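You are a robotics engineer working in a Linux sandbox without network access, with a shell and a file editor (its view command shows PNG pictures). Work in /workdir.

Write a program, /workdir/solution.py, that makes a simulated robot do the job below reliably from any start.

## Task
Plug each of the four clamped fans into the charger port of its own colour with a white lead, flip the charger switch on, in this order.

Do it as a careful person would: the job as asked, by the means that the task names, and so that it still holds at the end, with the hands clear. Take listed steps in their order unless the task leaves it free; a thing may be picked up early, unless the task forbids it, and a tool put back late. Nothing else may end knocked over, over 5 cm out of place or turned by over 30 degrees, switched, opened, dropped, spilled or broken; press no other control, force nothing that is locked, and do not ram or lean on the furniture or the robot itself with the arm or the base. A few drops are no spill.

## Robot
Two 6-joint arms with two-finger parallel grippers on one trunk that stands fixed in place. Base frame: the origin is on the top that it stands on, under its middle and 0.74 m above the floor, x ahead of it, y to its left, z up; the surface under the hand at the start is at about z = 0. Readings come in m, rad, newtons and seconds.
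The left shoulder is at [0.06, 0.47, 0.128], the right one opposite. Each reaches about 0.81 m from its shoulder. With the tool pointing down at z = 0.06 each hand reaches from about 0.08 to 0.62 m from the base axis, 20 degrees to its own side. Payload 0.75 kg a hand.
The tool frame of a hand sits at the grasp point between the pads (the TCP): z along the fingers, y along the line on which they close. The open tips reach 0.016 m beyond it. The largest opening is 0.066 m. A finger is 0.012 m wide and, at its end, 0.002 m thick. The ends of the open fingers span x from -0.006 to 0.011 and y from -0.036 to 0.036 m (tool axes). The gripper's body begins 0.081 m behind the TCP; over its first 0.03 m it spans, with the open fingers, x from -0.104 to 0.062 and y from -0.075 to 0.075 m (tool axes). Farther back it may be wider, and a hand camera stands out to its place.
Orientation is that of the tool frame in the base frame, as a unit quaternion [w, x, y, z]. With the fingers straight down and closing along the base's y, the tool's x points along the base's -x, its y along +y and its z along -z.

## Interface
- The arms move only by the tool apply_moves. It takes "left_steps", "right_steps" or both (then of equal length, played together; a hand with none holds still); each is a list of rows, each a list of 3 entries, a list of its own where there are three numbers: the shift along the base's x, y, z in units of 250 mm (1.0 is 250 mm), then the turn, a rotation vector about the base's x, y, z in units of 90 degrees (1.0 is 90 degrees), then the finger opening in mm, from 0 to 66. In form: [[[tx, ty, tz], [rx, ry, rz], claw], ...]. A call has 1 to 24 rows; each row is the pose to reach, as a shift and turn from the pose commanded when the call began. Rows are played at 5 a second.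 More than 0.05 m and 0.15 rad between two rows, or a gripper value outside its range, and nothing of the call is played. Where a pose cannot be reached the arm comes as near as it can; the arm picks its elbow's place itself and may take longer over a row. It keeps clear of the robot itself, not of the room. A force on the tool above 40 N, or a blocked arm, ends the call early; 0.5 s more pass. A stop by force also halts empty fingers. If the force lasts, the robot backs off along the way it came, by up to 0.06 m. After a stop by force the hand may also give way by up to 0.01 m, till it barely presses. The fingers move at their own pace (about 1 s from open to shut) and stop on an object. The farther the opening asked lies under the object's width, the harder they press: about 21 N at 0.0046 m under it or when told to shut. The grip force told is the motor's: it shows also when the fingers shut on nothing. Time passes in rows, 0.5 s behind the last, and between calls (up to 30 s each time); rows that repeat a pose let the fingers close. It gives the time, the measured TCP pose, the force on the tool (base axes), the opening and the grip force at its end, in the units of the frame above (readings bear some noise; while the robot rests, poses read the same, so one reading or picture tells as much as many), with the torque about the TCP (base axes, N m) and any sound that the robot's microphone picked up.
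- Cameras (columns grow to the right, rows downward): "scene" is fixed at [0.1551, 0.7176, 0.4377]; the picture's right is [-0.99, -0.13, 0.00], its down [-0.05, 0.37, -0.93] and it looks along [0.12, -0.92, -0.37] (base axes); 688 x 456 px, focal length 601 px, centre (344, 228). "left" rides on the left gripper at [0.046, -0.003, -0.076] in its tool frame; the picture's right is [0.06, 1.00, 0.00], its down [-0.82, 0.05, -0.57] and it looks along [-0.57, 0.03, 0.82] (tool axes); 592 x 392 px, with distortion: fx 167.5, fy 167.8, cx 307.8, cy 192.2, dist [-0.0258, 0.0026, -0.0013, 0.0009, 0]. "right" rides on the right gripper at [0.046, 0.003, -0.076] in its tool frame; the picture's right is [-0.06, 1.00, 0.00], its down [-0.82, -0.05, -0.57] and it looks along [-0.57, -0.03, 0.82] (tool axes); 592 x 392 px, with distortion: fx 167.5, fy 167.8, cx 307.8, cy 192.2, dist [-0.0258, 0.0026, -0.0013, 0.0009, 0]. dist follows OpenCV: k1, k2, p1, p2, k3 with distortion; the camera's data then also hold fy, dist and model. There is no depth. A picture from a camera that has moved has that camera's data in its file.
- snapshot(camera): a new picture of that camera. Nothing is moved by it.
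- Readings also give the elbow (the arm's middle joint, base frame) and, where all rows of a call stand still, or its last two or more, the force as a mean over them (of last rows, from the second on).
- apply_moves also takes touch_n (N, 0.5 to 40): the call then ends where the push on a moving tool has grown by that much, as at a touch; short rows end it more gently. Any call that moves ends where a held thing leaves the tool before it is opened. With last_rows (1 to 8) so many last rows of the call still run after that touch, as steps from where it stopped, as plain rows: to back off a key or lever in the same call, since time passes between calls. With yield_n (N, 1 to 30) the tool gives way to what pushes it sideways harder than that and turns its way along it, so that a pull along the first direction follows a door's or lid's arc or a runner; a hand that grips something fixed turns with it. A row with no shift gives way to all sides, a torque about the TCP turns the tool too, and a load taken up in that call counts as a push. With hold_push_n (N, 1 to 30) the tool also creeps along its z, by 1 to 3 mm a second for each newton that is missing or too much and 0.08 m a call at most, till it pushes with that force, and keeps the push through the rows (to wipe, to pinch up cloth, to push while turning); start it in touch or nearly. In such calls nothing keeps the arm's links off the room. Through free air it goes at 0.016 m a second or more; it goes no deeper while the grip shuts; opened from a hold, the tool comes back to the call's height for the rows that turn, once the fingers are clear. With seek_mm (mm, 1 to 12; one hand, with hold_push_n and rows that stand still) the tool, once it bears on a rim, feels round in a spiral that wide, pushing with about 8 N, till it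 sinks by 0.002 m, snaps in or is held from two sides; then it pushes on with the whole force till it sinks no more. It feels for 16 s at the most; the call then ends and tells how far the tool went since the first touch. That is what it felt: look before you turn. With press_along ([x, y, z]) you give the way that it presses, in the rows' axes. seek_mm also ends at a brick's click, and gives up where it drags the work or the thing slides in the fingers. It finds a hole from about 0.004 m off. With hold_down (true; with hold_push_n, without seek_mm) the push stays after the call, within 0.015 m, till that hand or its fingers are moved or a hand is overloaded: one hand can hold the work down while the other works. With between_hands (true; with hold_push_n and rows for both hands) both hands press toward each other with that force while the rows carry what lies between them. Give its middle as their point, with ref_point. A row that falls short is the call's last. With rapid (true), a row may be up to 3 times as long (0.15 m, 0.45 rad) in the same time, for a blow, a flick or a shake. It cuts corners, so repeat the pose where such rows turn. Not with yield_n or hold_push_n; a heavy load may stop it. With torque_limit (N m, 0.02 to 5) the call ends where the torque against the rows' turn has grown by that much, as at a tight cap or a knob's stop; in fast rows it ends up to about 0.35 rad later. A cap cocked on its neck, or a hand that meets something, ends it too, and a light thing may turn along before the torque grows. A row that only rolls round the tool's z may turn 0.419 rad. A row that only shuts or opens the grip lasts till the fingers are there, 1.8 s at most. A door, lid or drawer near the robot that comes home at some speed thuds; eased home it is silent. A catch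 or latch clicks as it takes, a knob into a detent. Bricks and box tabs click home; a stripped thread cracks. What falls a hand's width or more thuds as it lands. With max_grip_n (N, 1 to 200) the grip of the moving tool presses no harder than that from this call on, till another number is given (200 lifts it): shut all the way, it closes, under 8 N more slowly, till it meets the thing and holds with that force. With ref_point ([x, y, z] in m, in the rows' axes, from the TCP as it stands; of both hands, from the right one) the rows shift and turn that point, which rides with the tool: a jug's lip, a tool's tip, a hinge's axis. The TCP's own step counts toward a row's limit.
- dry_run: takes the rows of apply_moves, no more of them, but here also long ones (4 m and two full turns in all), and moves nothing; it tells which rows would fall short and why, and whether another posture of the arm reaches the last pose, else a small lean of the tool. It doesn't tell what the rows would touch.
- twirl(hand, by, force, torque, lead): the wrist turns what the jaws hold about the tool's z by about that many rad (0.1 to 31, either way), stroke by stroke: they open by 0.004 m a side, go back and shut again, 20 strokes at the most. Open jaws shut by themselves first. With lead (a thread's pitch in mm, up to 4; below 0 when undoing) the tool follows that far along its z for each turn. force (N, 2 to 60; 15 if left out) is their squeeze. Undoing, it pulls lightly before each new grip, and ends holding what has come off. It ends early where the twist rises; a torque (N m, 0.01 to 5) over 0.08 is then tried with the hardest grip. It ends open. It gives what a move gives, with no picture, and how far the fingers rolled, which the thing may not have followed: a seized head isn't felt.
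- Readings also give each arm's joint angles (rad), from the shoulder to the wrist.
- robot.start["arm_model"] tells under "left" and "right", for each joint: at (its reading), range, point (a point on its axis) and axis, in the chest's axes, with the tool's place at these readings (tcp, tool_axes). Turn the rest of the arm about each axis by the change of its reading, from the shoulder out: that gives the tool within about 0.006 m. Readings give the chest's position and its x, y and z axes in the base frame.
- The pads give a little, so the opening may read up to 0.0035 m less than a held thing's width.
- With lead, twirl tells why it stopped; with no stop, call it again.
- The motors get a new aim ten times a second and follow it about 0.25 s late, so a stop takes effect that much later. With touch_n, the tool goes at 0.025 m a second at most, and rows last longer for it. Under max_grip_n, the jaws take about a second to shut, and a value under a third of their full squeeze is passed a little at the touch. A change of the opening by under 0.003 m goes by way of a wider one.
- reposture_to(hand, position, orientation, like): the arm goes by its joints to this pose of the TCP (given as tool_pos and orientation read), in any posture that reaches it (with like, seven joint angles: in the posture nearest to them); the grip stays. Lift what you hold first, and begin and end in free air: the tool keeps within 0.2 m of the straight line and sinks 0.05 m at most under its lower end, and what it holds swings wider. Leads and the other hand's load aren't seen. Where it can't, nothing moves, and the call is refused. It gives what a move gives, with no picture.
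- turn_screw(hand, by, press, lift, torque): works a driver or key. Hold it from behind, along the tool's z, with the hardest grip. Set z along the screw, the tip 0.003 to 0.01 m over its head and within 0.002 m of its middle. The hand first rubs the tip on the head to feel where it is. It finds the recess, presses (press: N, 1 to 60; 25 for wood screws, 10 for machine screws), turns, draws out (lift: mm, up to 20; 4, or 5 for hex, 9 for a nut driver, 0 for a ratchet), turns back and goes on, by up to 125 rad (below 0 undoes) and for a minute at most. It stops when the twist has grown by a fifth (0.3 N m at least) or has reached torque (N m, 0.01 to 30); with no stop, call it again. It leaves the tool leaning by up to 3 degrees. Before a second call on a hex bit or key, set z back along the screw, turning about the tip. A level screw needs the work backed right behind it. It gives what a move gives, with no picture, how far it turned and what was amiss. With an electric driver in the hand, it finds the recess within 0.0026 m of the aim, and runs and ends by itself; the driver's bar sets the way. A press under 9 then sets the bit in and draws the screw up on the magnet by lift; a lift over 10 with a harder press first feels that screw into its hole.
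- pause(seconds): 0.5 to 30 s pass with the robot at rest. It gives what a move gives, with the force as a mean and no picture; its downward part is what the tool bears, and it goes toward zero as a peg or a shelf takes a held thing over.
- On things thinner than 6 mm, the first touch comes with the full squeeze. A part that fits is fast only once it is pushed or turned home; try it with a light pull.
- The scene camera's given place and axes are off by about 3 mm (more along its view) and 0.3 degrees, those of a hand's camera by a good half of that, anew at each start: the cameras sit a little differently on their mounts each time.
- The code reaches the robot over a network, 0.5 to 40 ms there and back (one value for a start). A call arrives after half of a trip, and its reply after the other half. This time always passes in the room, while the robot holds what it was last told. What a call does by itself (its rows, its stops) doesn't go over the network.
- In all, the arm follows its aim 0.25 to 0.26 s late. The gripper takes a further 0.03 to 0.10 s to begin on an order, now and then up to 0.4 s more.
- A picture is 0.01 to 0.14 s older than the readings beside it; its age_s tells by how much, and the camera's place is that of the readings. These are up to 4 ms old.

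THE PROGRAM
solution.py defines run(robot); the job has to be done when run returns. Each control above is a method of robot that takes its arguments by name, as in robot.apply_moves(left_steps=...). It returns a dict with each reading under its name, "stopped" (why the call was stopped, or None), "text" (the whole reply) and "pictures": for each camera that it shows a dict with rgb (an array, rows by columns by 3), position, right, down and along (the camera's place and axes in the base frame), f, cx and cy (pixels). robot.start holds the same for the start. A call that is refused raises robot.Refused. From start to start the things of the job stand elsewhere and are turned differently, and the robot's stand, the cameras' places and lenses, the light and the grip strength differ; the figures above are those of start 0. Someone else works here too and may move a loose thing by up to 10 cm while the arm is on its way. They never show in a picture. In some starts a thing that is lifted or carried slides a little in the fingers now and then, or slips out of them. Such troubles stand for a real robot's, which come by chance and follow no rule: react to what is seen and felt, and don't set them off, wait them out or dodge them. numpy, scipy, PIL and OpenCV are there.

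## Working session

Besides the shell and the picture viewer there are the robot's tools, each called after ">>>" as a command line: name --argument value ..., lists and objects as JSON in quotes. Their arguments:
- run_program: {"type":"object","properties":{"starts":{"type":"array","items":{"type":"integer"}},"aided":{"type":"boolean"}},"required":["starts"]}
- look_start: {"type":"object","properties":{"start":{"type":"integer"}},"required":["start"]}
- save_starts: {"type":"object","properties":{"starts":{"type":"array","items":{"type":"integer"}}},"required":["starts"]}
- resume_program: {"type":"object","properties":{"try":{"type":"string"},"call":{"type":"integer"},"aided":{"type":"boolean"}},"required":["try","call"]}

Start 0 reads:
time_s: 0.0
left_tool_pos: [0.2895, 0.0158, 0.234]
left_orientation: [-0.003, 0.0, 1.0, 0.006]
left_contact_force: [0.6, -0.3, -0.8]
left_ft_torque: [0.0, -0.01, -0.01]
left_width: 0.0662
left_gripper_force: 0.1
left_joint angles: [1.103, 0.658, 0.0, 0.557, 0.002, 1.941, 1.101]
left_elbow: [0.1622, 0.2663, 0.328]
right_tool_pos: [0.2843, -0.2118, 0.287]
right_orientation: [-0.003, -0.001, 1.0, -0.004]
right_contact_force: [-0.2, 0.0, 0.6]
right_ft_torque: [-0.02, 0.02, 0.0]
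right_width: 0.0661
right_gripper_force: 0.0
right_joint angles: [0.855, -0.035, 0.0, 1.415, 0.0, 1.772, 0.853]
right_elbow: [0.0922, -0.4322, 0.4292]
chest position: [0.0, 0.0, 0.1282]
chest axes: [[1.0, 0.0004, 0.0], [-0.0004, 1.0, 0.0], [0.0, 0.0, 1.0]]
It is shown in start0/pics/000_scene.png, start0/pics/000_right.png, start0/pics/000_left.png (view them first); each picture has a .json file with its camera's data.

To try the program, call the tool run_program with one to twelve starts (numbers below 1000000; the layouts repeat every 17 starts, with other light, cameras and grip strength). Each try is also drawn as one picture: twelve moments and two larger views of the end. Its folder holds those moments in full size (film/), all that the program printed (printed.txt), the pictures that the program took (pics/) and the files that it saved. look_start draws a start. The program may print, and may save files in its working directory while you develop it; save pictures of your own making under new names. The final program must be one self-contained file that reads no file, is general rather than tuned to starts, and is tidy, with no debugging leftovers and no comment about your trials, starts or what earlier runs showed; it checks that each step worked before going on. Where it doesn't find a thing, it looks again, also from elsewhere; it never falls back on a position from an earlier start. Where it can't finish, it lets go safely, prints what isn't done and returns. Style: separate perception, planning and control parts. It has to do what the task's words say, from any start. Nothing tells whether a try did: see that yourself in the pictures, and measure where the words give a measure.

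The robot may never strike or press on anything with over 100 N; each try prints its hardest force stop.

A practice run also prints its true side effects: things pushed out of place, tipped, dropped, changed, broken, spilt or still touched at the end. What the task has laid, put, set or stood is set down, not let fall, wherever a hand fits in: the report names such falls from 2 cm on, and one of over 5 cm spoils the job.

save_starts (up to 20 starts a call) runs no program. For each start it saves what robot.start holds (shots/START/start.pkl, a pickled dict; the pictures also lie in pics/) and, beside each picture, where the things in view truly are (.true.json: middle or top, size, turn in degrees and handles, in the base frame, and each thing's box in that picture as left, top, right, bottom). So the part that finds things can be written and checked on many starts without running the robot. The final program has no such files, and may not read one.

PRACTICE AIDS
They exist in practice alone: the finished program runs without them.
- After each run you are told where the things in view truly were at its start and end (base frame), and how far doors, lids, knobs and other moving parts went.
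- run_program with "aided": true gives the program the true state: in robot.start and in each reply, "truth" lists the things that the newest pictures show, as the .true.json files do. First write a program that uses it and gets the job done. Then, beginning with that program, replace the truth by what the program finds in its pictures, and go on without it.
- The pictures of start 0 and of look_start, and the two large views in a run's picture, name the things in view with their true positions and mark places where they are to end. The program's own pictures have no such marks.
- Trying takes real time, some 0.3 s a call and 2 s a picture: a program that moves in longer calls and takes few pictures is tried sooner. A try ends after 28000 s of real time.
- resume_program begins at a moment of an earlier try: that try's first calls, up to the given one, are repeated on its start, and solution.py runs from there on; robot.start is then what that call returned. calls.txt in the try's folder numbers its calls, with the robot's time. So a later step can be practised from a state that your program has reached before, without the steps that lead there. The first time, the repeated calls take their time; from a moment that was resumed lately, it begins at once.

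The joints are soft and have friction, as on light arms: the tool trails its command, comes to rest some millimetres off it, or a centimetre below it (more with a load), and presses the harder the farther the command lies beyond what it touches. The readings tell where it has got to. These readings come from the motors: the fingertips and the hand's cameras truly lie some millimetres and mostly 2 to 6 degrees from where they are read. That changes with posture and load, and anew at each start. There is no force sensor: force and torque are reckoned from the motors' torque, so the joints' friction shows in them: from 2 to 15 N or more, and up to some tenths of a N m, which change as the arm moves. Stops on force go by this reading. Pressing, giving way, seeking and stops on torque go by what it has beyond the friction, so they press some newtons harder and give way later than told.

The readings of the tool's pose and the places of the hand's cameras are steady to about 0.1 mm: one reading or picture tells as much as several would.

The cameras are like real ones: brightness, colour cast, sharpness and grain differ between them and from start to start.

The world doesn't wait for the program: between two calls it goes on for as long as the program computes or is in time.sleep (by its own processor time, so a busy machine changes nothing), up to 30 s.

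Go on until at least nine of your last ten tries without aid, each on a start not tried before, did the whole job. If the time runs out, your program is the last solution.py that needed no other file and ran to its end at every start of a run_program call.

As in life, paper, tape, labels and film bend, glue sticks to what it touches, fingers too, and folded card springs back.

```bash
cd /workdir; ls -laR . | head -60; cat start0/pics/*.json; nproc; free -g; python3 -V; pip list 2>/dev/null
```

```text
.:
total 16
drwxr-xr-x  4 agent agent 4096 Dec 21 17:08 .
drwxr-xr-x 22 root  root  4096 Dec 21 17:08 ..
drwxr-xr-x  2 agent agent 4096 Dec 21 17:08 pics
drwxr-xr-x  3 agent agent 4096 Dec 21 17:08 start0

./pics:
total 8
drwxr-xr-x 2 agent agent 4096 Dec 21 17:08 .
drwxr-xr-x 4 agent agent 4096 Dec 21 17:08 ..

./start0:
total 12
drwxr-xr-x 3 agent agent 4096 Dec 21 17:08 .
drwxr-xr-x 4 agent agent 4096 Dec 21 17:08 ..
drwxr-xr-x 2 agent agent 4096 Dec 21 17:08 pics

./start0/pics:
total 1016
drwxr-xr-x 2 agent agent   4096 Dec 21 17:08 .
drwxr-xr-x 3 agent agent   4096 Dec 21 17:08 ..
-rw-r--r-- 1 agent agent    277 Jan  1  1970 000_left.json
-rw-r--r-- 1 agent agent 297365 Jan  1  1970 000_left.png
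-rw-r--r-- 1 agent agent    279 Jan  1  1970 000_right.json
-rw-r--r-- 1 agent agent 303947 Jan  1  1970 000_right.png
-rw-r--r-- 1 agent agent    199 Jan  1  1970 000_scene.json
-rw-r--r-- 1 agent agent 410299 Jan  1  1970 000_scene.png
{"position": [0.2435, 0.0123, 0.3098], "right": [-0.0585, 0.9983, 0.0099], "down": [0.8205, 0.0425, 0.5701], "along": [0.5686, 0.0415, -0.8215], "f": 167.5, "cx": 307.8, "cy": 192.2, "fy": 167.8, "dist": [-0.0258, 0.0026, -0.0013, 0.0009, 0], "model": "radial", "age_s": 0.024}{"position": [0.2391, -0.208, 0.3633], "right": [0.0591, 0.9982, -0.0085], "down": [0.8203, -0.0436, 0.5703], "along": [0.5689, -0.0407, -0.8214], "f": 167.5, "cx": 307.8, "cy": 192.2, "fy": 167.8, "dist": [-0.0258, 0.0026, -0.0013, 0.0009, 0], "model": "radial", "age_s": 0.017}{"position": [0.1551, 0.7176, 0.4377], "right": [-0.9921, -0.1258, 0.0], "down": [-0.0468, 0.3689, -0.9283], "along": [0.1167, -0.9209, -0.3718], "f": 600.9, "cx": 344.0, "cy": 228.0, "age_s": 0.031}2
               total        used        free      shared  buff/cache   available
Mem:               3           0           3           0           0           3
Swap:              0           0           0
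Python 3.13.15
```

View /workdir/start0/pics/000_scene.png

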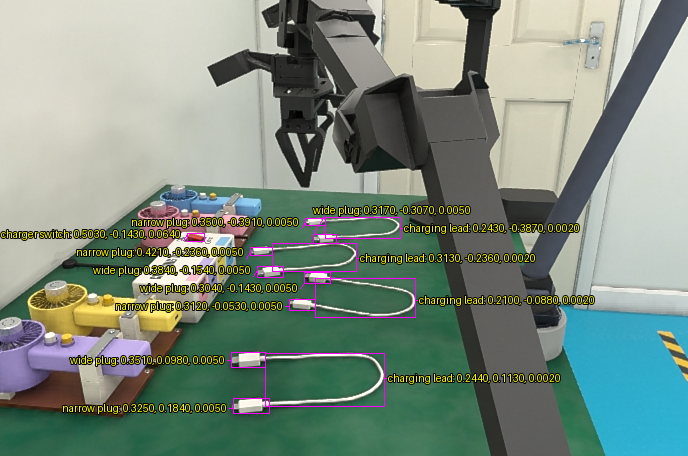

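View /workdir/start0/pics/000_left.png

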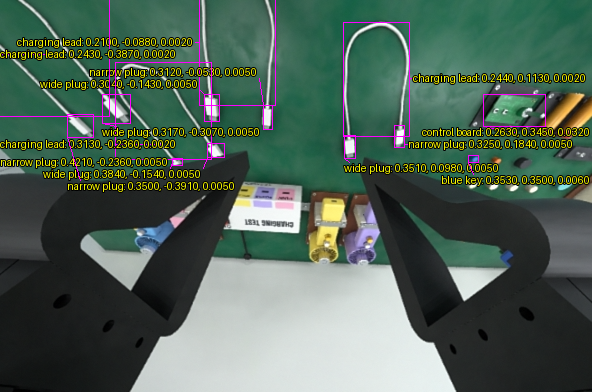

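View /workdir/start0/pics/000_right.png

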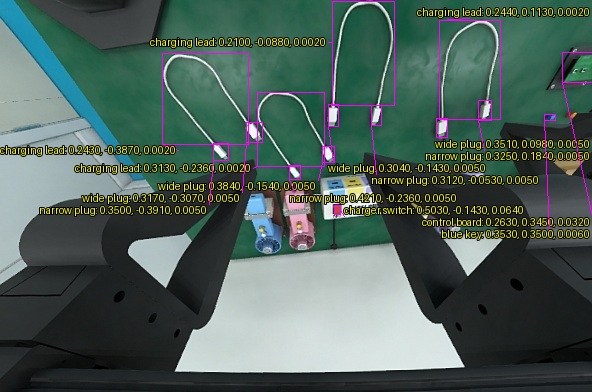

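>>> save_starts --starts '[0,1,2,3,4,5,6,7,8,9,10,11,12,13,14,15,16]'

```text
shots/0: start.pkl, pics/000_scene.true.json, pics/000_right.true.json, pics/000_left.true.json
shots/1: start.pkl, pics/000_scene.true.json, pics/000_right.true.json, pics/000_left.true.json
shots/2: start.pkl, pics/000_scene.true.json, pics/000_right.true.json, pics/000_left.true.json
shots/3: start.pkl, pics/000_scene.true.json, pics/000_right.true.json, pics/000_left.true.json
shots/4: start.pkl, pics/000_scene.true.json, pics/000_right.true.json, pics/000_left.true.json
shots/5: start.pkl, pics/000_scene.true.json, pics/000_right.true.json, pics/000_left.true.json
shots/6: start.pkl, pics/000_scene.true.json, pics/000_right.true.json, pics/000_left.true.json
shots/7: start.pkl, pics/000_scene.true.json, pics/000_right.true.json, pics/000_left.true.json
shots/8: start.pkl, pics/000_scene.true.json, pics/000_right.true.json, pics/000_left.true.json
shots/9: start.pkl, pics/000_scene.true.json, pics/000_right.true.json, pics/000_left.true.json
shots/10: start.pkl, pics/000_scene.true.json, pics/000_right.true.json, pics/000_left.true.json
shots/11: start.pkl, pics/000_scene.true.json, pics/000_right.true.json, pics/000_left.true.json
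shots/12: start.pkl, pics/000_scene.true.json, pics/000_right.true.json, pics/000_left.true.json
shots/13: start.pkl, pics/000_scene.true.json, pics/000_right.true.json, pics/000_left.true.json
shots/14: start.pkl, pics/000_scene.true.json, pics/000_right.true.json, pics/000_left.true.json
shots/15: start.pkl, pics/000_scene.true.json, pics/000_right.true.json, pics/000_left.true.json
shots/16: start.pkl, pics/000_scene.true.json, pics/000_right.true.json, pics/000_left.true.json
```

```bash
cd /workdir; python3 -c "
import numpy, scipy, cv2, PIL; print(numpy.__version__, scipy.__version__, cv2.__version__, PIL.__version__)"; python3 -c "
import pkgutil; print([m.name for m in pkgutil.iter_modules() if 'site-packages' in str(m.module_finder)])"; which gcc g++ cc clang; df -h /workdir; lscpu | head -20
```

```text
2.3.5 1.16.1 4.12.0 12.3.0
['OpenGL', 'PIL', 'absl', 'etils', 'fsspec', 'glfw', 'importlib_resources', 'mujoco', 'numpy', 'scipy', 'typing_extensions', 'zipp']
Filesystem      Size  Used Avail Use% Mounted on
/dev/vda        252G  1.4G   80G   2% /which: no gcc in (/usr/local/sbin:/usr/local/bin:/usr/sbin:/usr/bin:/sbin:/bin)
which: no g++ in (/usr/local/sbin:/usr/local/bin:/usr/sbin:/usr/bin:/sbin:/bin)
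which: no cc in (/usr/local/sbin:/usr/local/bin:/usr/sbin:/usr/bin:/sbin:/bin)
which: no clang in (/usr/local/sbin:/usr/local/bin:/usr/sbin:/usr/bin:/sbin:/bin)
bash: lscpu: command not found
```

```bash
cd /workdir; ls -R shots/0; cat shots/0/pics/000_scene.true.json; echo; python3 -c "
import pickle
d=pickle.load(open('shots/0/start.pkl','rb'))
for k,v in d.items():
    if k=='pictures':
        for c,p in v.items(): print(c,{a:(b if a!='rgb' else b.shape) for a,b in p.items()})
    else: print(k,repr(v))
"
```

```text
shots/0:
pics
start.pkl

shots/0/pics:
000_left.json
000_left.png
000_left.true.json
000_right.json
000_right.png
000_right.true.json
000_scene.json
000_scene.png
000_scene.true.json
{"time_s": 0.0, "things": [{"name": "charging lead", "centre": [0.244, 0.113, 0.002], "corners": [[0.189, 0.128, 0.002], [0.2, 0.07, 0.002], [0.333, 0.092, 0.005], [0.308, 0.179, 0.005]], "top_z": 0.005, "box": [265, 353, 384, 406]}, {"name": "wide plug", "centre": [0.351, 0.098, 0.005], "size": [0.017, 0.01, 0.042], "yaw": -74.0, "tilt": 90, "foot_top_z": [0.0, 0.01], "box": [231, 352, 265, 367]}, {"name": "narrow plug", "centre": [0.325, 0.184, 0.005], "size": [0.013, 0.009, 0.04], "yaw": -74.0, "tilt": 90, "foot_top_z": [0.0, 0.009], "box": [233, 398, 269, 413]}, {"name": "charging lead", "centre": [0.21, -0.088, 0.002], "corners": [[0.152, -0.112, 0.002], [0.285, -0.141, 0.005], [0.294, -0.051, 0.005], [0.165, -0.053, 0.002]], "top_z": 0.005, "box": [315, 278, 415, 317]}, {"name": "wide plug", "centre": [0.304, -0.143, 0.005], "size": [0.017, 0.01, 0.042], "yaw": -96.0, "tilt": 90, "foot_top_z": [0.0, 0.01], "box": [304, 272, 330, 283]}, {"name": "narrow plug", "centre": [0.312, -0.053, 0.005], "size": [0.013, 0.009, 0.04], "yaw": -96.0, "tilt": 90, "foot_top_z": [0.0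, 0.009], "box": [289, 299, 315, 310]}, {"name": "charging lead", "centre": [0.313, -0.236, 0.002], "corners": [[0.259, -0.222, 0.002], [0.281, -0.287, 0.002], [0.405, -0.243, 0.005], [0.367, -0.162, 0.005]], "top_z": 0.005, "box": [272, 243, 356, 271]}, {"name": "wide plug", "centre": [0.384, -0.154, 0.005], "size": [0.017, 0.01, 0.042], "yaw": -65.0, "tilt": 90, "foot_top_z": [0.0, 0.01], "box": [257, 266, 283, 277]}, {"name": "narrow plug", "centre": [0.421, -0.236, 0.005], "size": [0.013, 0.009, 0.04], "yaw": -65.0, "tilt": 90, "foot_top_z": [0.0, 0.009], "box": [250, 247, 272, 255]}, {"name": "charging lead", "centre": [0.243, -0.387, 0.002], "corners": [[0.189, -0.37, 0.002], [0.208, -0.436, 0.002], [0.334, -0.397, 0.005], [0.299, -0.314, 0.005]], "top_z": 0.005, "box": [325, 217, 400, 238]}, {"name": "wide plug", "centre": [0.317, -0.307, 0.005], "size": [0.017, 0.01, 0.042], "yaw": -67.0, "tilt": 90, "foot_top_z": [0.0, 0.01], "box": [313, 234, 336, 243]}, {"name": "narrow plug", "centre": [0.35, -0.391, 0.005], "size": [0.013, 0.009, 0.04], "yaw": -67.0, "tilt": 90, "foot_top_z": [0.0, 0.009], "box": [305, 218, 325, 225]}, {"name": "charger switch", "centre": [0.503, -0.143, 0.064], "moves": "turns", "axis": [0.0, 1.0, 0.0], "pivot": [0.504, -0.143, 0.063], "now": -0.0, "shut_open": [0.0, 24.0], "box": [187, 233, 204, 241]}, {"name": "control board", "centre": [0.263, 0.345, 0.032], "size": [0.064, 0.04, 0.035], "yaw": -90.0, "tilt": 0, "foot_top_z": [0.014, 0.049]}, {"name": "blue key", "centre": [0.353, 0.35, 0.006], "size": [0.011, 0.011, 0.011], "yaw": -90.0, "tilt": 0, "foot_top_z": [0.0, 0.011]}]}
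stopped None
text 'time_s: 0.0\nleft_tool_pos: [0.2895, 0.0158, 0.234]\nleft_orientation: [-0.003, 0.0, 1.0, 0.006]\nleft_contact_force: [0.6, -0.3, -0.8]\nleft_ft_torque: [0.0, -0.01, -0.01]\nleft_width: 0.0662\nleft_gripper_force: 0.1\nleft_joint angles: [1.103, 0.658, 0.0, 0.557, 0.002, 1.941, 1.101]\nleft_elbow: [0.1622, 0.2663, 0.328]\nright_tool_pos: [0.2843, -0.2118, 0.287]\nright_orientation: [-0.003, -0.001, 1.0, -0.004]\nright_contact_force: [-0.2, 0.0, 0.6]\nright_ft_torque: [-0.02, 0.02, 0.0]\nright_width: 0.0661\nright_gripper_force: 0.0\nright_joint angles: [0.855, -0.035, 0.0, 1.415, 0.0, 1.772, 0.853]\nright_elbow: [0.0922, -0.4322, 0.4292]\nchest position: [0.0, 0.0, 0.1282]\nchest axes: [[1.0, 0.0004, 0.0], [-0.0004, 1.0, 0.0], [0.0, 0.0, 1.0]]'
time_s 0.0
left_tool_pos [0.2895, 0.0158, 0.234]
left_orientation [-0.003, 0.0, 1.0, 0.006]
left_contact_force [0.6, -0.3, -0.8]
left_ft_torque [0.0, -0.01, -0.01]
left_width 0.0662
left_gripper_force 0.1
left_joint angles [1.103, 0.658, 0.0, 0.557, 0.002, 1.941, 1.101]
left_elbow [0.1622, 0.2663, 0.328]
right_tool_pos [0.2843, -0.2118, 0.287]
right_orientation [-0.003, -0.001, 1.0, -0.004]
right_contact_force [-0.2, 0.0, 0.6]
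right_ft_torque [-0.02, 0.02, 0.0]
right_width 0.0661
right_gripper_force 0.0
right_joint angles [0.855, -0.035, 0.0, 1.415, 0.0, 1.772, 0.853]
right_elbow [0.0922, -0.4322, 0.4292]
chest position [0.0, 0.0, 0.1282]
chest axes [[1.0, 0.0004, 0.0], [-0.0004, 1.0, 0.0], [0.0, 0.0, 1.0]]
scene {'position': array([0.1551, 0.7176, 0.4377]), 'right': array([-0.9921, -0.1258,  0.    ]), 'down': array([-0.0468,  0.3689, -0.9283]), 'along': array([ 0.1167, -0.9209, -0.3718]), 'f': 600.9, 'cx': 344.0, 'cy': 228.0, 'age_s': 0.031, 'rgb': (456, 688, 3)}
right {'position': array([ 0.2391, -0.208 ,  0.3633]), 'right': array([ 0.0591,  0.9982, -0.0085]), 'down': array([ 0.8203, -0.0436,  0.5703]), 'along': array([ 0.5689, -0.0407, -0.8214]), 'f': 167.5, 'cx': 307.8, 'cy': 192.2, 'fy': 167.8, 'dist': array([-0.0258,  0.0026, -0.0013,  0.0009,  0.    ]), 'model': 'radial', 'age_s': 0.017, 'rgb': (392, 592, 3)}
left {'position': array([0.2435, 0.0123, 0.3098]), 'right': array([-0.0585,  0.9983,  0.0099]), 'down': array([0.8205, 0.0425, 0.5701]), 'along': array([ 0.5686,  0.0415, -0.8215]), 'f': 167.5, 'cx': 307.8, 'cy': 192.2, 'fy': 167.8, 'dist': array([-0.0258,  0.0026, -0.0013,  0.0009,  0.    ]), 'model': 'radial', 'age_s': 0.024, 'rgb': (392, 592, 3)}
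arm_model {'left': {'at': [1.1027, 0.65712, 0.0, 0.55746, 0.00087, 1.94011, 1.10165], 'range': [[-3.05433, 3.05433], [-1.81514, 1.22173], [0.0, 0.0], [0.03491, 3.10669], [-3.05433, 3.05433], [-1.8326, 2.19911], [-3.05433, 3.05433]], 'point': [[0.06, 0.47, -0.048], [0.06, 0.47, 0.0], [0.06, 0.47, 0.0], [0.164, 0.2644, 0.2012], [0.2485, 0.0971, 0.2709], [0.2908, 0.0134, 0.3058], [0.2901, 0.0146, 0.201]], 'axis': [[0.0, 0.0, -1.0], [0.8924, 0.4512, 0.0], [0.0, 0.0, 0.0], [0.8924, 0.4512, 0.0], [-0.4229, 0.8364, -0.3487], [0.8926, 0.4509, -0.0008], [0.0067, -0.0114, 0.9999]], 'slides': [False, False, False, False, False, False, False], 'tcp': [0.2896, 0.0157, 0.106], 'tool_axes': [[-1.0, 0.0005, 0.0059], [0.0005, 0.9999, 0.0114], [-0.0059, 0.0114, -0.9999]]}, 'right': {'at': [0.85539, -0.03543, 0.0, 1.41564, 0.00052, 1.77064, 0.85312], 'range': [[-3.05433, 3.05433], [-1.81514, 1.22173], [0.0, 0.0], [0.03491, 3.10669], [-3.05433, 3.05433], [-1.8326, 2.19911], [-3.05433, 3.05433]], 'point': [[0.06, -0.47, -0.048], [0.06, -0.47, 0.0], [0.06, -0.47, 0.0], [0.0921, -0.4331, 0.302], [0.2209, -0.2849, 0.3398], [0.2853, -0.2108, 0.3588], [0.2846, -0.2115, 0.254]], 'axis': [[0.0, 0.0, 1.0], [-0.7548, 0.656, 0.0], [0.0, 0.0, 0.0], [-0.7548, 0.656, 0.0], [0.6441, 0.7411, 0.1894], [-0.7548, 0.6559, 0.0004], [-0.0064, -0.0067, -1.0]], 'slides': [False, False, False, False, False, False, False], 'tcp': [0.2841, -0.2121, 0.159], 'tool_axes': [[-1.0, -0.0014, 0.0056], [-0.0014, 1.0, -0.0067], [-0.0056, -0.0067, -1.0]]}}
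```

```bash
cd /workdir; mkdir -p dev view; cat > dev/mont.py <<'E'
import sys, cv2, numpy as np
def mont(files, cols, out, scale=1.0, crop=None):
    ims=[]
    for f in files:
        im=cv2.imread(f) if isinstance(f,str) else f
        if crop: im=im[crop[1]:crop[3],crop[0]:crop[2]]
        im=cv2.resize(im,None,fx=scale,fy=scale,interpolation=cv2.INTER_CUBIC if scale>1 else cv2.INTER_AREA)
        ims.append(im)
    h=max(i.shape[0] for i in ims); w=max(i.shape[1] for i in ims)
    rows=(len(ims)+cols-1)//cols
    M=np.zeros((rows*h,cols*w,3),np.uint8)
    for k,im in enumerate(ims):
        M[k//cols*h:k//cols*h+im.shape[0],k%cols*w:k%cols*w+im.shape[1]]=im
    cv2.imwrite(out,M)
E
python3 -c "
import sys; sys.path.insert(0,'dev')
from mont import mont
mont([f'shots/{i}/pics/000_scene.png' for i in range(9)],3,'view/a.png',0.9)
mont([f'shots/{i}/pics/000_scene.png' for i in range(9,17)],3,'view/b.png',0.9)
"
```

```text
(no output)
```

View /workdir/view/a.png

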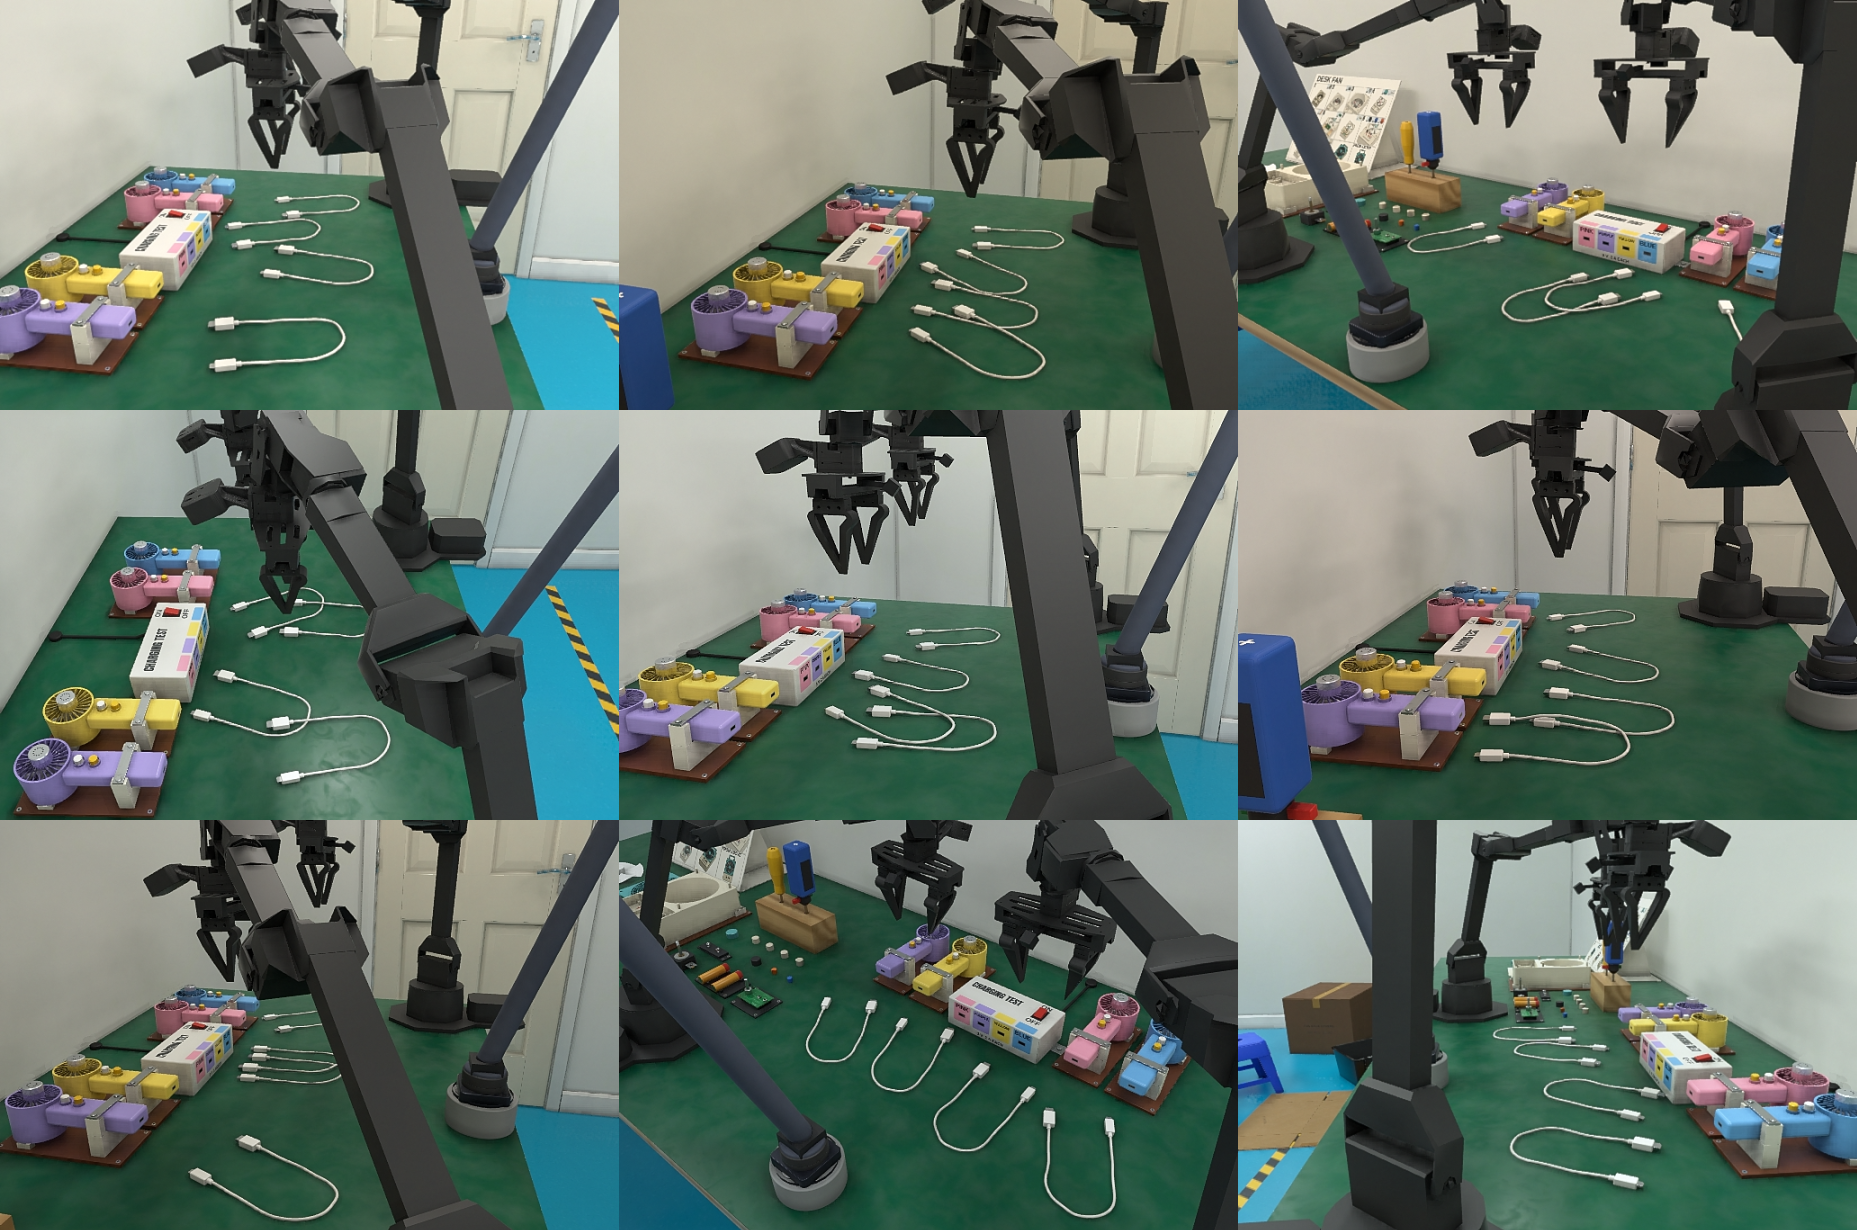

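View /workdir/view/b.png

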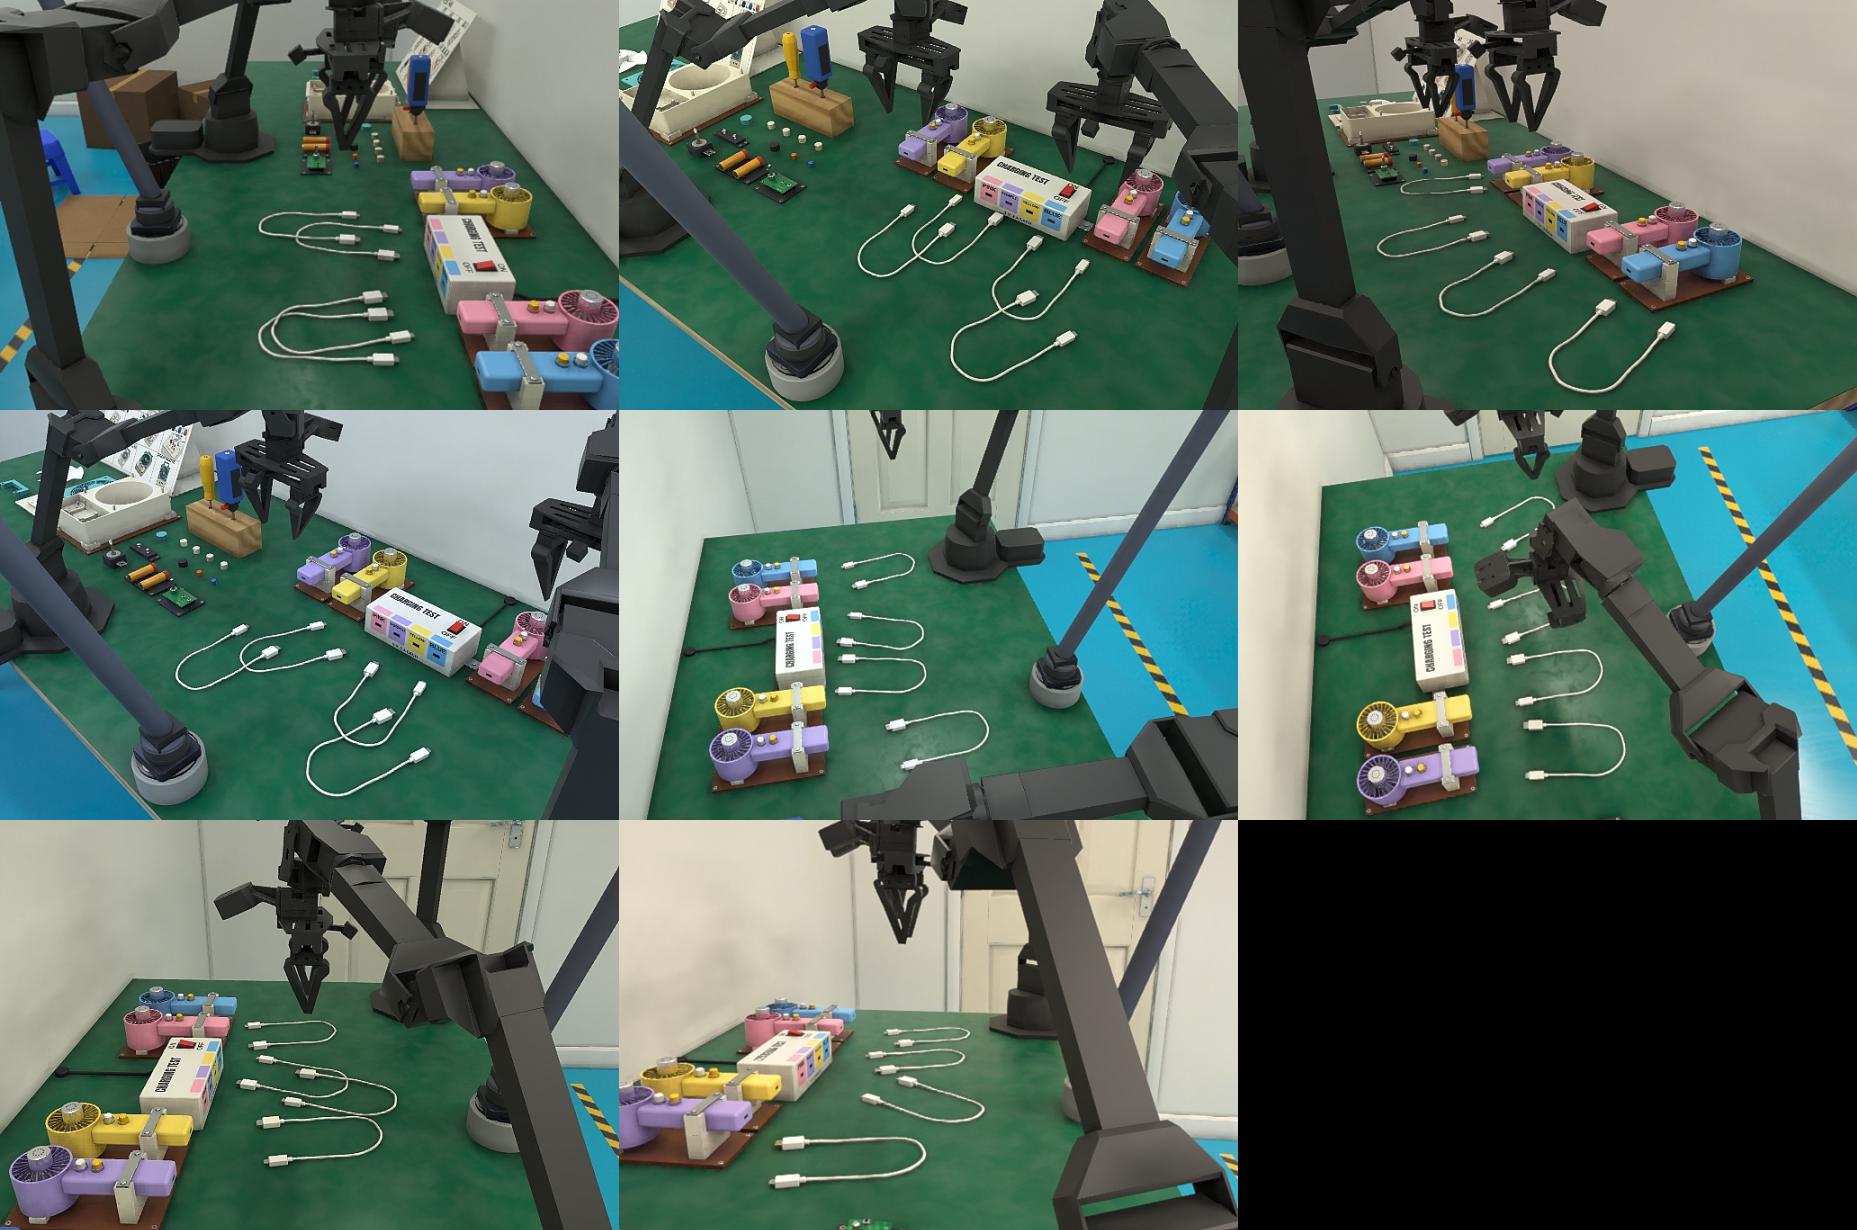

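```bash
cd /workdir; python3 -c "
import json,pickle
for i in range(17):
    d=pickle.load(open(f'shots/{i}/start.pkl','rb'))
    seen={}
    for c in ['scene','left','right']:
        for t in json.load(open(f'shots/{i}/pics/000_{c}.true.json'))['things']:
            seen[(t['name'],tuple(t['centre']))]=t
    print(i,d['left_tool_pos'],d['right_tool_pos'],d['chest position'],d['chest axes'][0],d['pictures']['scene']['position'],d['pictures']['scene']['f'],d['pictures']['left']['f'],d['pictures']['left']['cx'],d['pictures']['left']['cy'],d['arm_model']['left']['point'][1])
    for (n,c),t in sorted(seen.items(),key=lambda x:(x[0][0],x[0][1][1])):
        if 'plug' in n or 'switch' in n: print('    ',n,c,t.get('yaw'),t.get('axis',''),t.get('pivot',''),t.get('foot_top_z',''))
    print('    ',set(n for n,c in seen))
" | head -120
```

```text
0 [0.2895, 0.0158, 0.234] [0.2843, -0.2118, 0.287] [0.0, 0.0, 0.1282] [1.0, 0.0004, 0.0] [0.1551 0.7176 0.4377] 600.9 167.5 307.8 192.2 [0.06, 0.47, 0.0]
     charger switch (0.503, -0.143, 0.064) None [0.0, 1.0, 0.0] [0.504, -0.143, 0.063] 
     narrow plug (0.35, -0.391, 0.005) -67.0   [0.0, 0.009]
     narrow plug (0.421, -0.236, 0.005) -65.0   [0.0, 0.009]
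     narrow plug (0.312, -0.053, 0.005) -96.0   [0.0, 0.009]
     narrow plug (0.325, 0.184, 0.005) -74.0   [0.0, 0.009]
     wide plug (0.317, -0.307, 0.005) -67.0   [0.0, 0.01]
     wide plug (0.384, -0.154, 0.005) -65.0   [0.0, 0.01]
     wide plug (0.304, -0.143, 0.005) -96.0   [0.0, 0.01]
     wide plug (0.351, 0.098, 0.005) -74.0   [0.0, 0.01]
     {'charger switch', 'narrow plug', 'control board', 'blue key', 'wide plug', 'charging lead'}
1 [0.2885, 0.0303, 0.2339] [0.3149, -0.2761, 0.3366] [-0.0002, 0.0, 0.1278] [1.0, 0.0, 0.0] [0.1734 0.6956 0.424 ] 626.4 167.5 307.8 192.2 [0.06, 0.47, 0.0]
     charger switch (0.503, -0.193, 0.064) None [0.0, 1.0, 0.0] [0.504, -0.193, 0.063] 
     narrow plug (0.344, -0.389, 0.005) -77.0   [0.0, 0.009]
     narrow plug (0.353, -0.255, 0.005) -121.0   [0.0, 0.009]
     narrow plug (0.371, -0.029, 0.005) -97.0   [0.0, 0.009]
     narrow plug (0.357, 0.038, 0.005) -121.0   [0.0, 0.009]
     wide plug (0.325, -0.301, 0.005) -77.0   [0.0, 0.01]
     wide plug (0.4, -0.178, 0.005) -120.0   [0.0, 0.01]
     wide plug (0.361, -0.118, 0.005) -99.0   [0.0, 0.01]
     wide plug (0.311, -0.04, 0.006) -121.0   [0.0, 0.011]
     {'charger switch', 'orange key', 'narrow plug', 'control board', 'blue key', 'wide plug', 'charging lead'}
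2 [0.2834, 0.0631, 0.2779] [0.2915, -0.2015, 0.2748] [0.0002, -0.0001, 0.1281] [1.0, 0.0, 0.0] [-0.3873 -0.5433  0.4143] 626.4 167.5 307.8 192.2 [0.06, 0.47, 0.0]
     charger switch (0.503, -0.143, 0.064) None [0.0, 1.0, 0.0] [0.504, -0.143, 0.063] 
     narrow plug (0.436, -0.383, 0.005) -57.0   [0.0, 0.009]
     narrow plug (0.356, -0.197, 0.005) -120.0   [0.0, 0.009]
     narrow plug (0.346, -0.067, 0.005) -117.0   [0.0, 0.009]
     narrow plug (0.438, 0.253, 0.005) -117.0   [0.0, 0.009]
     wide plug (0.388, -0.307, 0.005) -57.0   [0.0, 0.01]
     wide plug (0.308, -0.148, 0.005) -116.0   [0.0, 0.01]
     wide plug (0.404, -0.121, 0.005) -121.0   [0.0, 0.01]
     wide plug (0.397, 0.172, 0.005) -117.0   [0.0, 0.01]
     {'charger switch', 'orange key', 'narrow plug', 'control board', 'blue key', 'wide plug', 'charging lead'}
3 [0.2862, 0.0505, 0.2643] [0.3481, -0.2321, 0.2358] [0.0001, -0.0, 0.128] [1.0, 0.0, 0.0] [0.2484 0.6066 0.6667] 596.4 167.5 307.8 192.2 [0.06, 0.47, 0.0]
     charger switch (0.503, -0.143, 0.064) None [0.0, 1.0, 0.0] [0.503, -0.143, 0.063] 
     narrow plug (0.286, -0.25, 0.005) -92.0   [0.0, 0.01]
     narrow plug (0.397, -0.235, 0.005) -59.0   [0.0, 0.009]
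     narrow plug (0.424, 0.044, 0.005) -107.0   [0.0, 0.009]
     narrow plug (0.28, 0.154, 0.005) -77.0   [0.0, 0.009]
     wide plug (0.293, -0.159, 0.005) -92.0   [0.0, 0.01]
     wide plug (0.353, -0.157, 0.005) -59.0   [0.0, 0.01]
     wide plug (0.399, -0.043, 0.005) -107.0   [0.0, 0.01]
     wide plug (0.301, 0.058, 0.005) -80.0   [0.0, 0.011]
     {'charger switch', 'narrow plug', 'control board', 'blue key', 'wide plug', 'corner cap', 'charging lead'}
4 [0.337, 0.1091, 0.2344] [0.3221, -0.1477, 0.2621] [0.0, -0.0001, 0.1282] [1.0, 0.0004, 0.0] [0.0946 0.7479 0.3599] 626.4 167.5 307.8 192.2 [0.06, 0.47, 0.0]
     charger switch (0.503, -0.093, 0.064) None [0.0, 1.0, 0.0] [0.504, -0.093, 0.063] 
     narrow plug (0.366, -0.302, 0.005) -61.0   [0.0, 0.009]
     narrow plug (0.37, -0.149, 0.005) -103.0   [0.0, 0.009]
     narrow plug (0.385, 0.076, 0.005) -119.0   [0.0, 0.009]
     narrow plug (0.312, 0.148, 0.005) -84.0   [0.0, 0.009]
     wide plug (0.324, -0.222, 0.005) -61.0   [0.0, 0.01]
     wide plug (0.392, -0.061, 0.005) -103.0   [0.0, 0.01]
     wide plug (0.346, -0.007, 0.005) -113.0   [0.0, 0.01]
     wide plug (0.323, 0.058, 0.005) -83.0   [0.0, 0.01]
     {'charger switch', 'narrow plug', 'control board', 'blue key', 'wide plug', 'corner cap', 'charging lead'}
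5 [0.3502, 0.0544, 0.2329] [0.4218, -0.3299, 0.2354] [-0.0001, 0.0002, 0.1282] [1.0, 0.0, 0.0] [0.2558 0.7386 0.3418] 626.4 167.5 307.8 192.2 [0.06, 0.47, 0.0]
     charger switch (0.503, -0.143, 0.064) None [0.0, 1.0, 0.0] [0.503, -0.143, 0.063] 
     narrow plug (0.419, -0.376, 0.005) -53.0   [0.0, 0.009]
     narrow plug (0.353, -0.191, 0.005) -112.0   [0.0, 0.009]
     narrow plug (0.365, 0.091, 0.005) -94.0   [0.0, 0.009]
     narrow plug (0.411, 0.181, 0.005) -82.0   [0.0, 0.009]
     wide plug (0.365, -0.304, 0.005) -53.0   [0.0, 0.01]
     wide plug (0.388, -0.108, 0.005) -112.0   [0.0, 0.01]
     wide plug (0.36, 0.001, 0.005) -94.0   [0.0, 0.01]
     wide plug (0.424, 0.092, 0.005) -82.0   [0.0, 0.01]
     {'charger switch', 'narrow plug', 'blue key', 'control board', 'wide plug', 'corner cap', 'charging lead'}
6 [0.3519, 0.0394, 0.2328] [0.2883, -0.2064, 0.3009] [0.0, 0.0001, 0.1278] [1.0, 0.0, 0.0] [0.1033 0.7133 0.3964] 574.2 167.5 307.8 192.2 [0.06, 0.47, 0.0]
     charger switch (0.503, -0.143, 0.064) None [0.0, 1.0, 0.0] [0.504, -0.143, 0.063] 
     narrow plug (0.434, -0.383, 0.005) -53.0   [0.0, 0.009]
     narrow plug (0.399, -0.194, 0.005) -85.0   [0.0, 0.009]
     narrow plug (0.381, -0.063, 0.005) -86.0   [0.0, 0.009]
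     narrow plug (0.35, 0.217, 0.005) -114.0   [0.0, 0.009]
     wide plug (0.381, -0.311, 0.005) -53.0   [0.0, 0.01]
     wide plug (0.389, -0.152, 0.005) -86.0   [0.0, 0.01]
     wide plug (0.392, -0.104, 0.005) -85.0   [0.0, 0.01]
     wide plug (0.315, 0.134, 0.005) -114.0   [0.0, 0.01]
     {'charger switch', 'narrow plug', 'blue key', 'control board', 'wide plug', 'corner cap', 'charging lead'}
7 [0.3418, 0.0933, 0.2344] [0.3169, -0.1584, 0.2354] [0.0002, 0.0001, 0.1281] [1.0, 0.0004, 0.0] [-0.2672 -0.429   0.6603] 626.4 167.5 307.8 192.2 [0.06, 0.47, 0.0]
     charger switch (0.453, -0.093, 0.064) None [0.0, 1.0, 0.0] [0.454, -0.093, 0.063] 
     narrow plug (0.344, -0.283, 0.005) -61.0   [0.0, 0.009]
     narrow plug (0.326, -0.152, 0.005) -89.0   [0.0, 0.009]
     narrow plug (0.336, 0.125, 0.005) -73.0   [0.0, 0.009]
     narrow plug (0.294, 0.283, 0.005) -60.0   [0.0, 0.009]
     wide plug (0.302, -0.204, 0.005) -61.0   [0.0, 0.01]
     wide plug (0.325, -0.062, 0.005) -89.0   [0.0, 0.01]
     wide plug (0.363, 0.039, 0.005) -73.0   [0.0, 0.01]
     wide plug (0.34, 0.206, 0.005) -60.0   [0.0, 0.01]
     {'charger switch', 'narrow plug', 'blue key', 'control board', 'wide plug', 'corner cap', 'charging lead'}
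8 [0.3343, 0.1169, 0.2343] [0.3096, -0.1731, 0.2655] [0.0001, -0.0002, 0.1279] [1.0, 0.0004, 0.0] [ 0.1361 -0.8165  0.3355] 569.4 167.5 307.8 192.2 [0.06, 0.47, 0.0]
     charger switch (0.453, -0.093, 0.064) None [0.0, 1.0, 0.0] [0.454, -0.093, 0.063] 
     narrow plug (0.275, -0.324, 0.005) -118.0   [0.0, 0.009]
     narrow plug (0.323, -0.161, 0.005) -125.0   [0.0, 0.009]
     narrow plug (0.338, 0.143, 0.005) -114.0   [0.0, 0.009]
     narrow plug (0.294, 0.286, 0.005) -102.0   [0.0, 0.009]
     wide plug (0.318, -0.246, 0.005) -118.0   [0.0, 0.01]
     wide plug (0.376, -0.088, 0.005) -125.0   [0.0, 0.01]
     wide plug (0.302, 0.061, 0.005) -114.0   [0.0, 0.01]
     wide plug (0.277, 0.197, 0.005) -102.0   [0.0, 0.01]
     {'charger switch', 'narrow plug', 'blue key', 'control board', 'wide plug', 'corner cap', 'charging lead'}
9 [0.3447, 0.0815, 0.2342] [0.2956, -0.1953, 0.2867] [0.0002, 0.0001, 0.128] [1.0, 0.0004, 0.0] [ 0.2685 -0.8111  0.5039] 626.4 167.5 307.8 192.2 [0.06, 0.47, 0.0]
     charger switch (0.503, -0.143, 0.064) None [0.0, 1.0, 0.0] [0.504, -0.143, 0.063] 
     narrow plug (0.35, -0.269, 0.005) -91.0   [0.0, 0.009]
     narrow plug (0.377, -0.227, 0.005) -77.0   [0.0, 0.009]
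     narrow plug (0.397, 0.064, 0.005) -101.0   [0.0, 0.009]
     narrow plug (0.325, 0.115, 0.005) -95.0   [0.0, 0.009]
     wide plug (0.352, -0.179, 0.005) -86.0   [0.0, 0.01]
     wide plug (0.349, -0.139, 0.005) -79.0   [0.0, 0.01]
     wide plug (0.381, -0.025, 0.005) -101.0   [0.0, 0.01]
     wide plug (0.319, 0.026, 0.005) -95.0   [0.0, 0.01]
     {'charger switch', 'narrow plug', 'blue key', 'control board', 'wide plug', 'corner cap', 'charging lead'}
10 [0.2879, 0.0376, 0.2678] [0.3514, -0.2266, 0.2351] [-0.0, 0.0, 0.128] [1.0, 0.0, 0.0] [-0.2758 -0.4075  0.6631] 626.4 167.5 307.8 192.2 [0.06, 0.47, 0.0]
     charger switch (0.503, -0.143, 0.064) None [0.0, 1.0, 0.0] [0.504, -0.143, 0.063] 
     narrow plug (0.254, -0.267, 0.005) -113.0   [0.0, 0.009]
     narrow plug (0.405, -0.225, 0.005) -93.0   [0.0, 0.009]
     narrow plug (0.429, 0.043, 0.005) -92.0   [0.0, 0.009]
     narrow plug (0.351, 0.098, 0.005) -92.0   [0.0, 0.009]
     wide plug (0.29, -0.184, 0.005) -113.0   [0.0, 0.011]
     wide plug (0.41, -0.135, 0.005) -93.0   [0.0, 0.01]
     wide plug (0.427, -0.047, 0.005) -91.0   [0.0, 0.01]
     wide plug (0.35, 0.008, 0.005) -92.0   [0.0, 0.011]
```

```bash
cd /workdir; python3 -c "
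import sys; sys.path.insert(0,'dev')
from mont import mont
mont(['shots/2/pics/000_scene.png'],1,'view/a.png',4,crop=(270,180,688,370))
mont(['shots/10/pics/000_scene.png'],1,'view/b.png',4,crop=(280,100,688,340))
"
python3 -c "
import json,pickle
for i in range(10,17):
    seen={}
    for c in ['scene','left','right']:
        for t in json.load(open(f'shots/{i}/pics/000_{c}.true.json'))['things']:
            seen[(t['name'],tuple(t['centre']))]=t
    print(i,[(n[0],c[0],c[1],t.get('yaw')) for (n,c),t in sorted(seen.items(),key=lambda x:(x[0][0],x[0][1][1])) if 'plug' in n or 'switch' in n])
"
```

```text
10 [('c', 0.503, -0.143, None), ('n', 0.254, -0.267, -113.0), ('n', 0.405, -0.225, -93.0), ('n', 0.429, 0.043, -92.0), ('n', 0.351, 0.098, -92.0), ('w', 0.29, -0.184, -113.0), ('w', 0.41, -0.135, -93.0), ('w', 0.427, -0.047, -91.0), ('w', 0.35, 0.008, -92.0)]
11 [('c', 0.503, -0.143, None), ('n', 0.448, -0.422, -64.0), ('n', 0.378, -0.222, -66.0), ('n', 0.325, 0.045, -84.0), ('n', 0.442, 0.259, -108.0), ('w', 0.409, -0.341, -63.0), ('w', 0.343, -0.14, -66.0), ('w', 0.335, -0.044, -84.0), ('w', 0.415, 0.173, -108.0)]
12 [('c', 0.503, -0.143, None), ('n', 0.271, -0.235, -105.0), ('n', 0.388, -0.154, -77.0), ('n', 0.394, 0.087, -116.0), ('n', 0.284, 0.184, -94.0), ('w', 0.295, -0.149, -105.0), ('w', 0.369, -0.066, -77.0), ('w', 0.355, 0.006, -116.0), ('w', 0.279, 0.094, -94.0)]
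13 [('c', 0.503, -0.243, None), ('n', 0.37, -0.494, -75.0), ('n', 0.37, -0.293, -108.0), ('n', 0.412, -0.067, -99.0), ('n', 0.311, 0.125, -83.0), ('w', 0.348, -0.407, -75.0), ('w', 0.398, -0.208, -108.0), ('w', 0.398, -0.156, -99.0), ('w', 0.323, 0.035, -83.0)]
14 [('c', 0.503, -0.143, None), ('n', 0.354, -0.389, -63.0), ('n', 0.368, -0.154, -77.0), ('n', 0.347, 0.074, -91.0), ('n', 0.354, 0.212, -100.0), ('w', 0.314, -0.309, -63.0), ('w', 0.35, -0.066, -77.0), ('w', 0.348, -0.016, -90.0), ('w', 0.339, 0.123, -100.0)]
15 [('c', 0.503, -0.143, None), ('n', 0.413, -0.339, -76.0), ('n', 0.373, -0.198, -103.0), ('n', 0.316, -0.062, -103.0), ('n', 0.328, 0.084, -78.0), ('w', 0.392, -0.251, -76.0), ('w', 0.296, -0.149, -104.0), ('w', 0.395, -0.111, -103.0), ('w', 0.348, -0.004, -78.0)]
16 [('c', 0.503, -0.143, None), ('n', 0.372, -0.376, -63.0), ('n', 0.374, -0.213, -64.0), ('n', 0.334, -0.001, -119.0), ('n', 0.374, 0.238, -73.0), ('w', 0.332, -0.295, -63.0), ('w', 0.336, -0.131, -64.0), ('w', 0.292, -0.08, -119.0), ('w', 0.401, 0.152, -73.0)]
```

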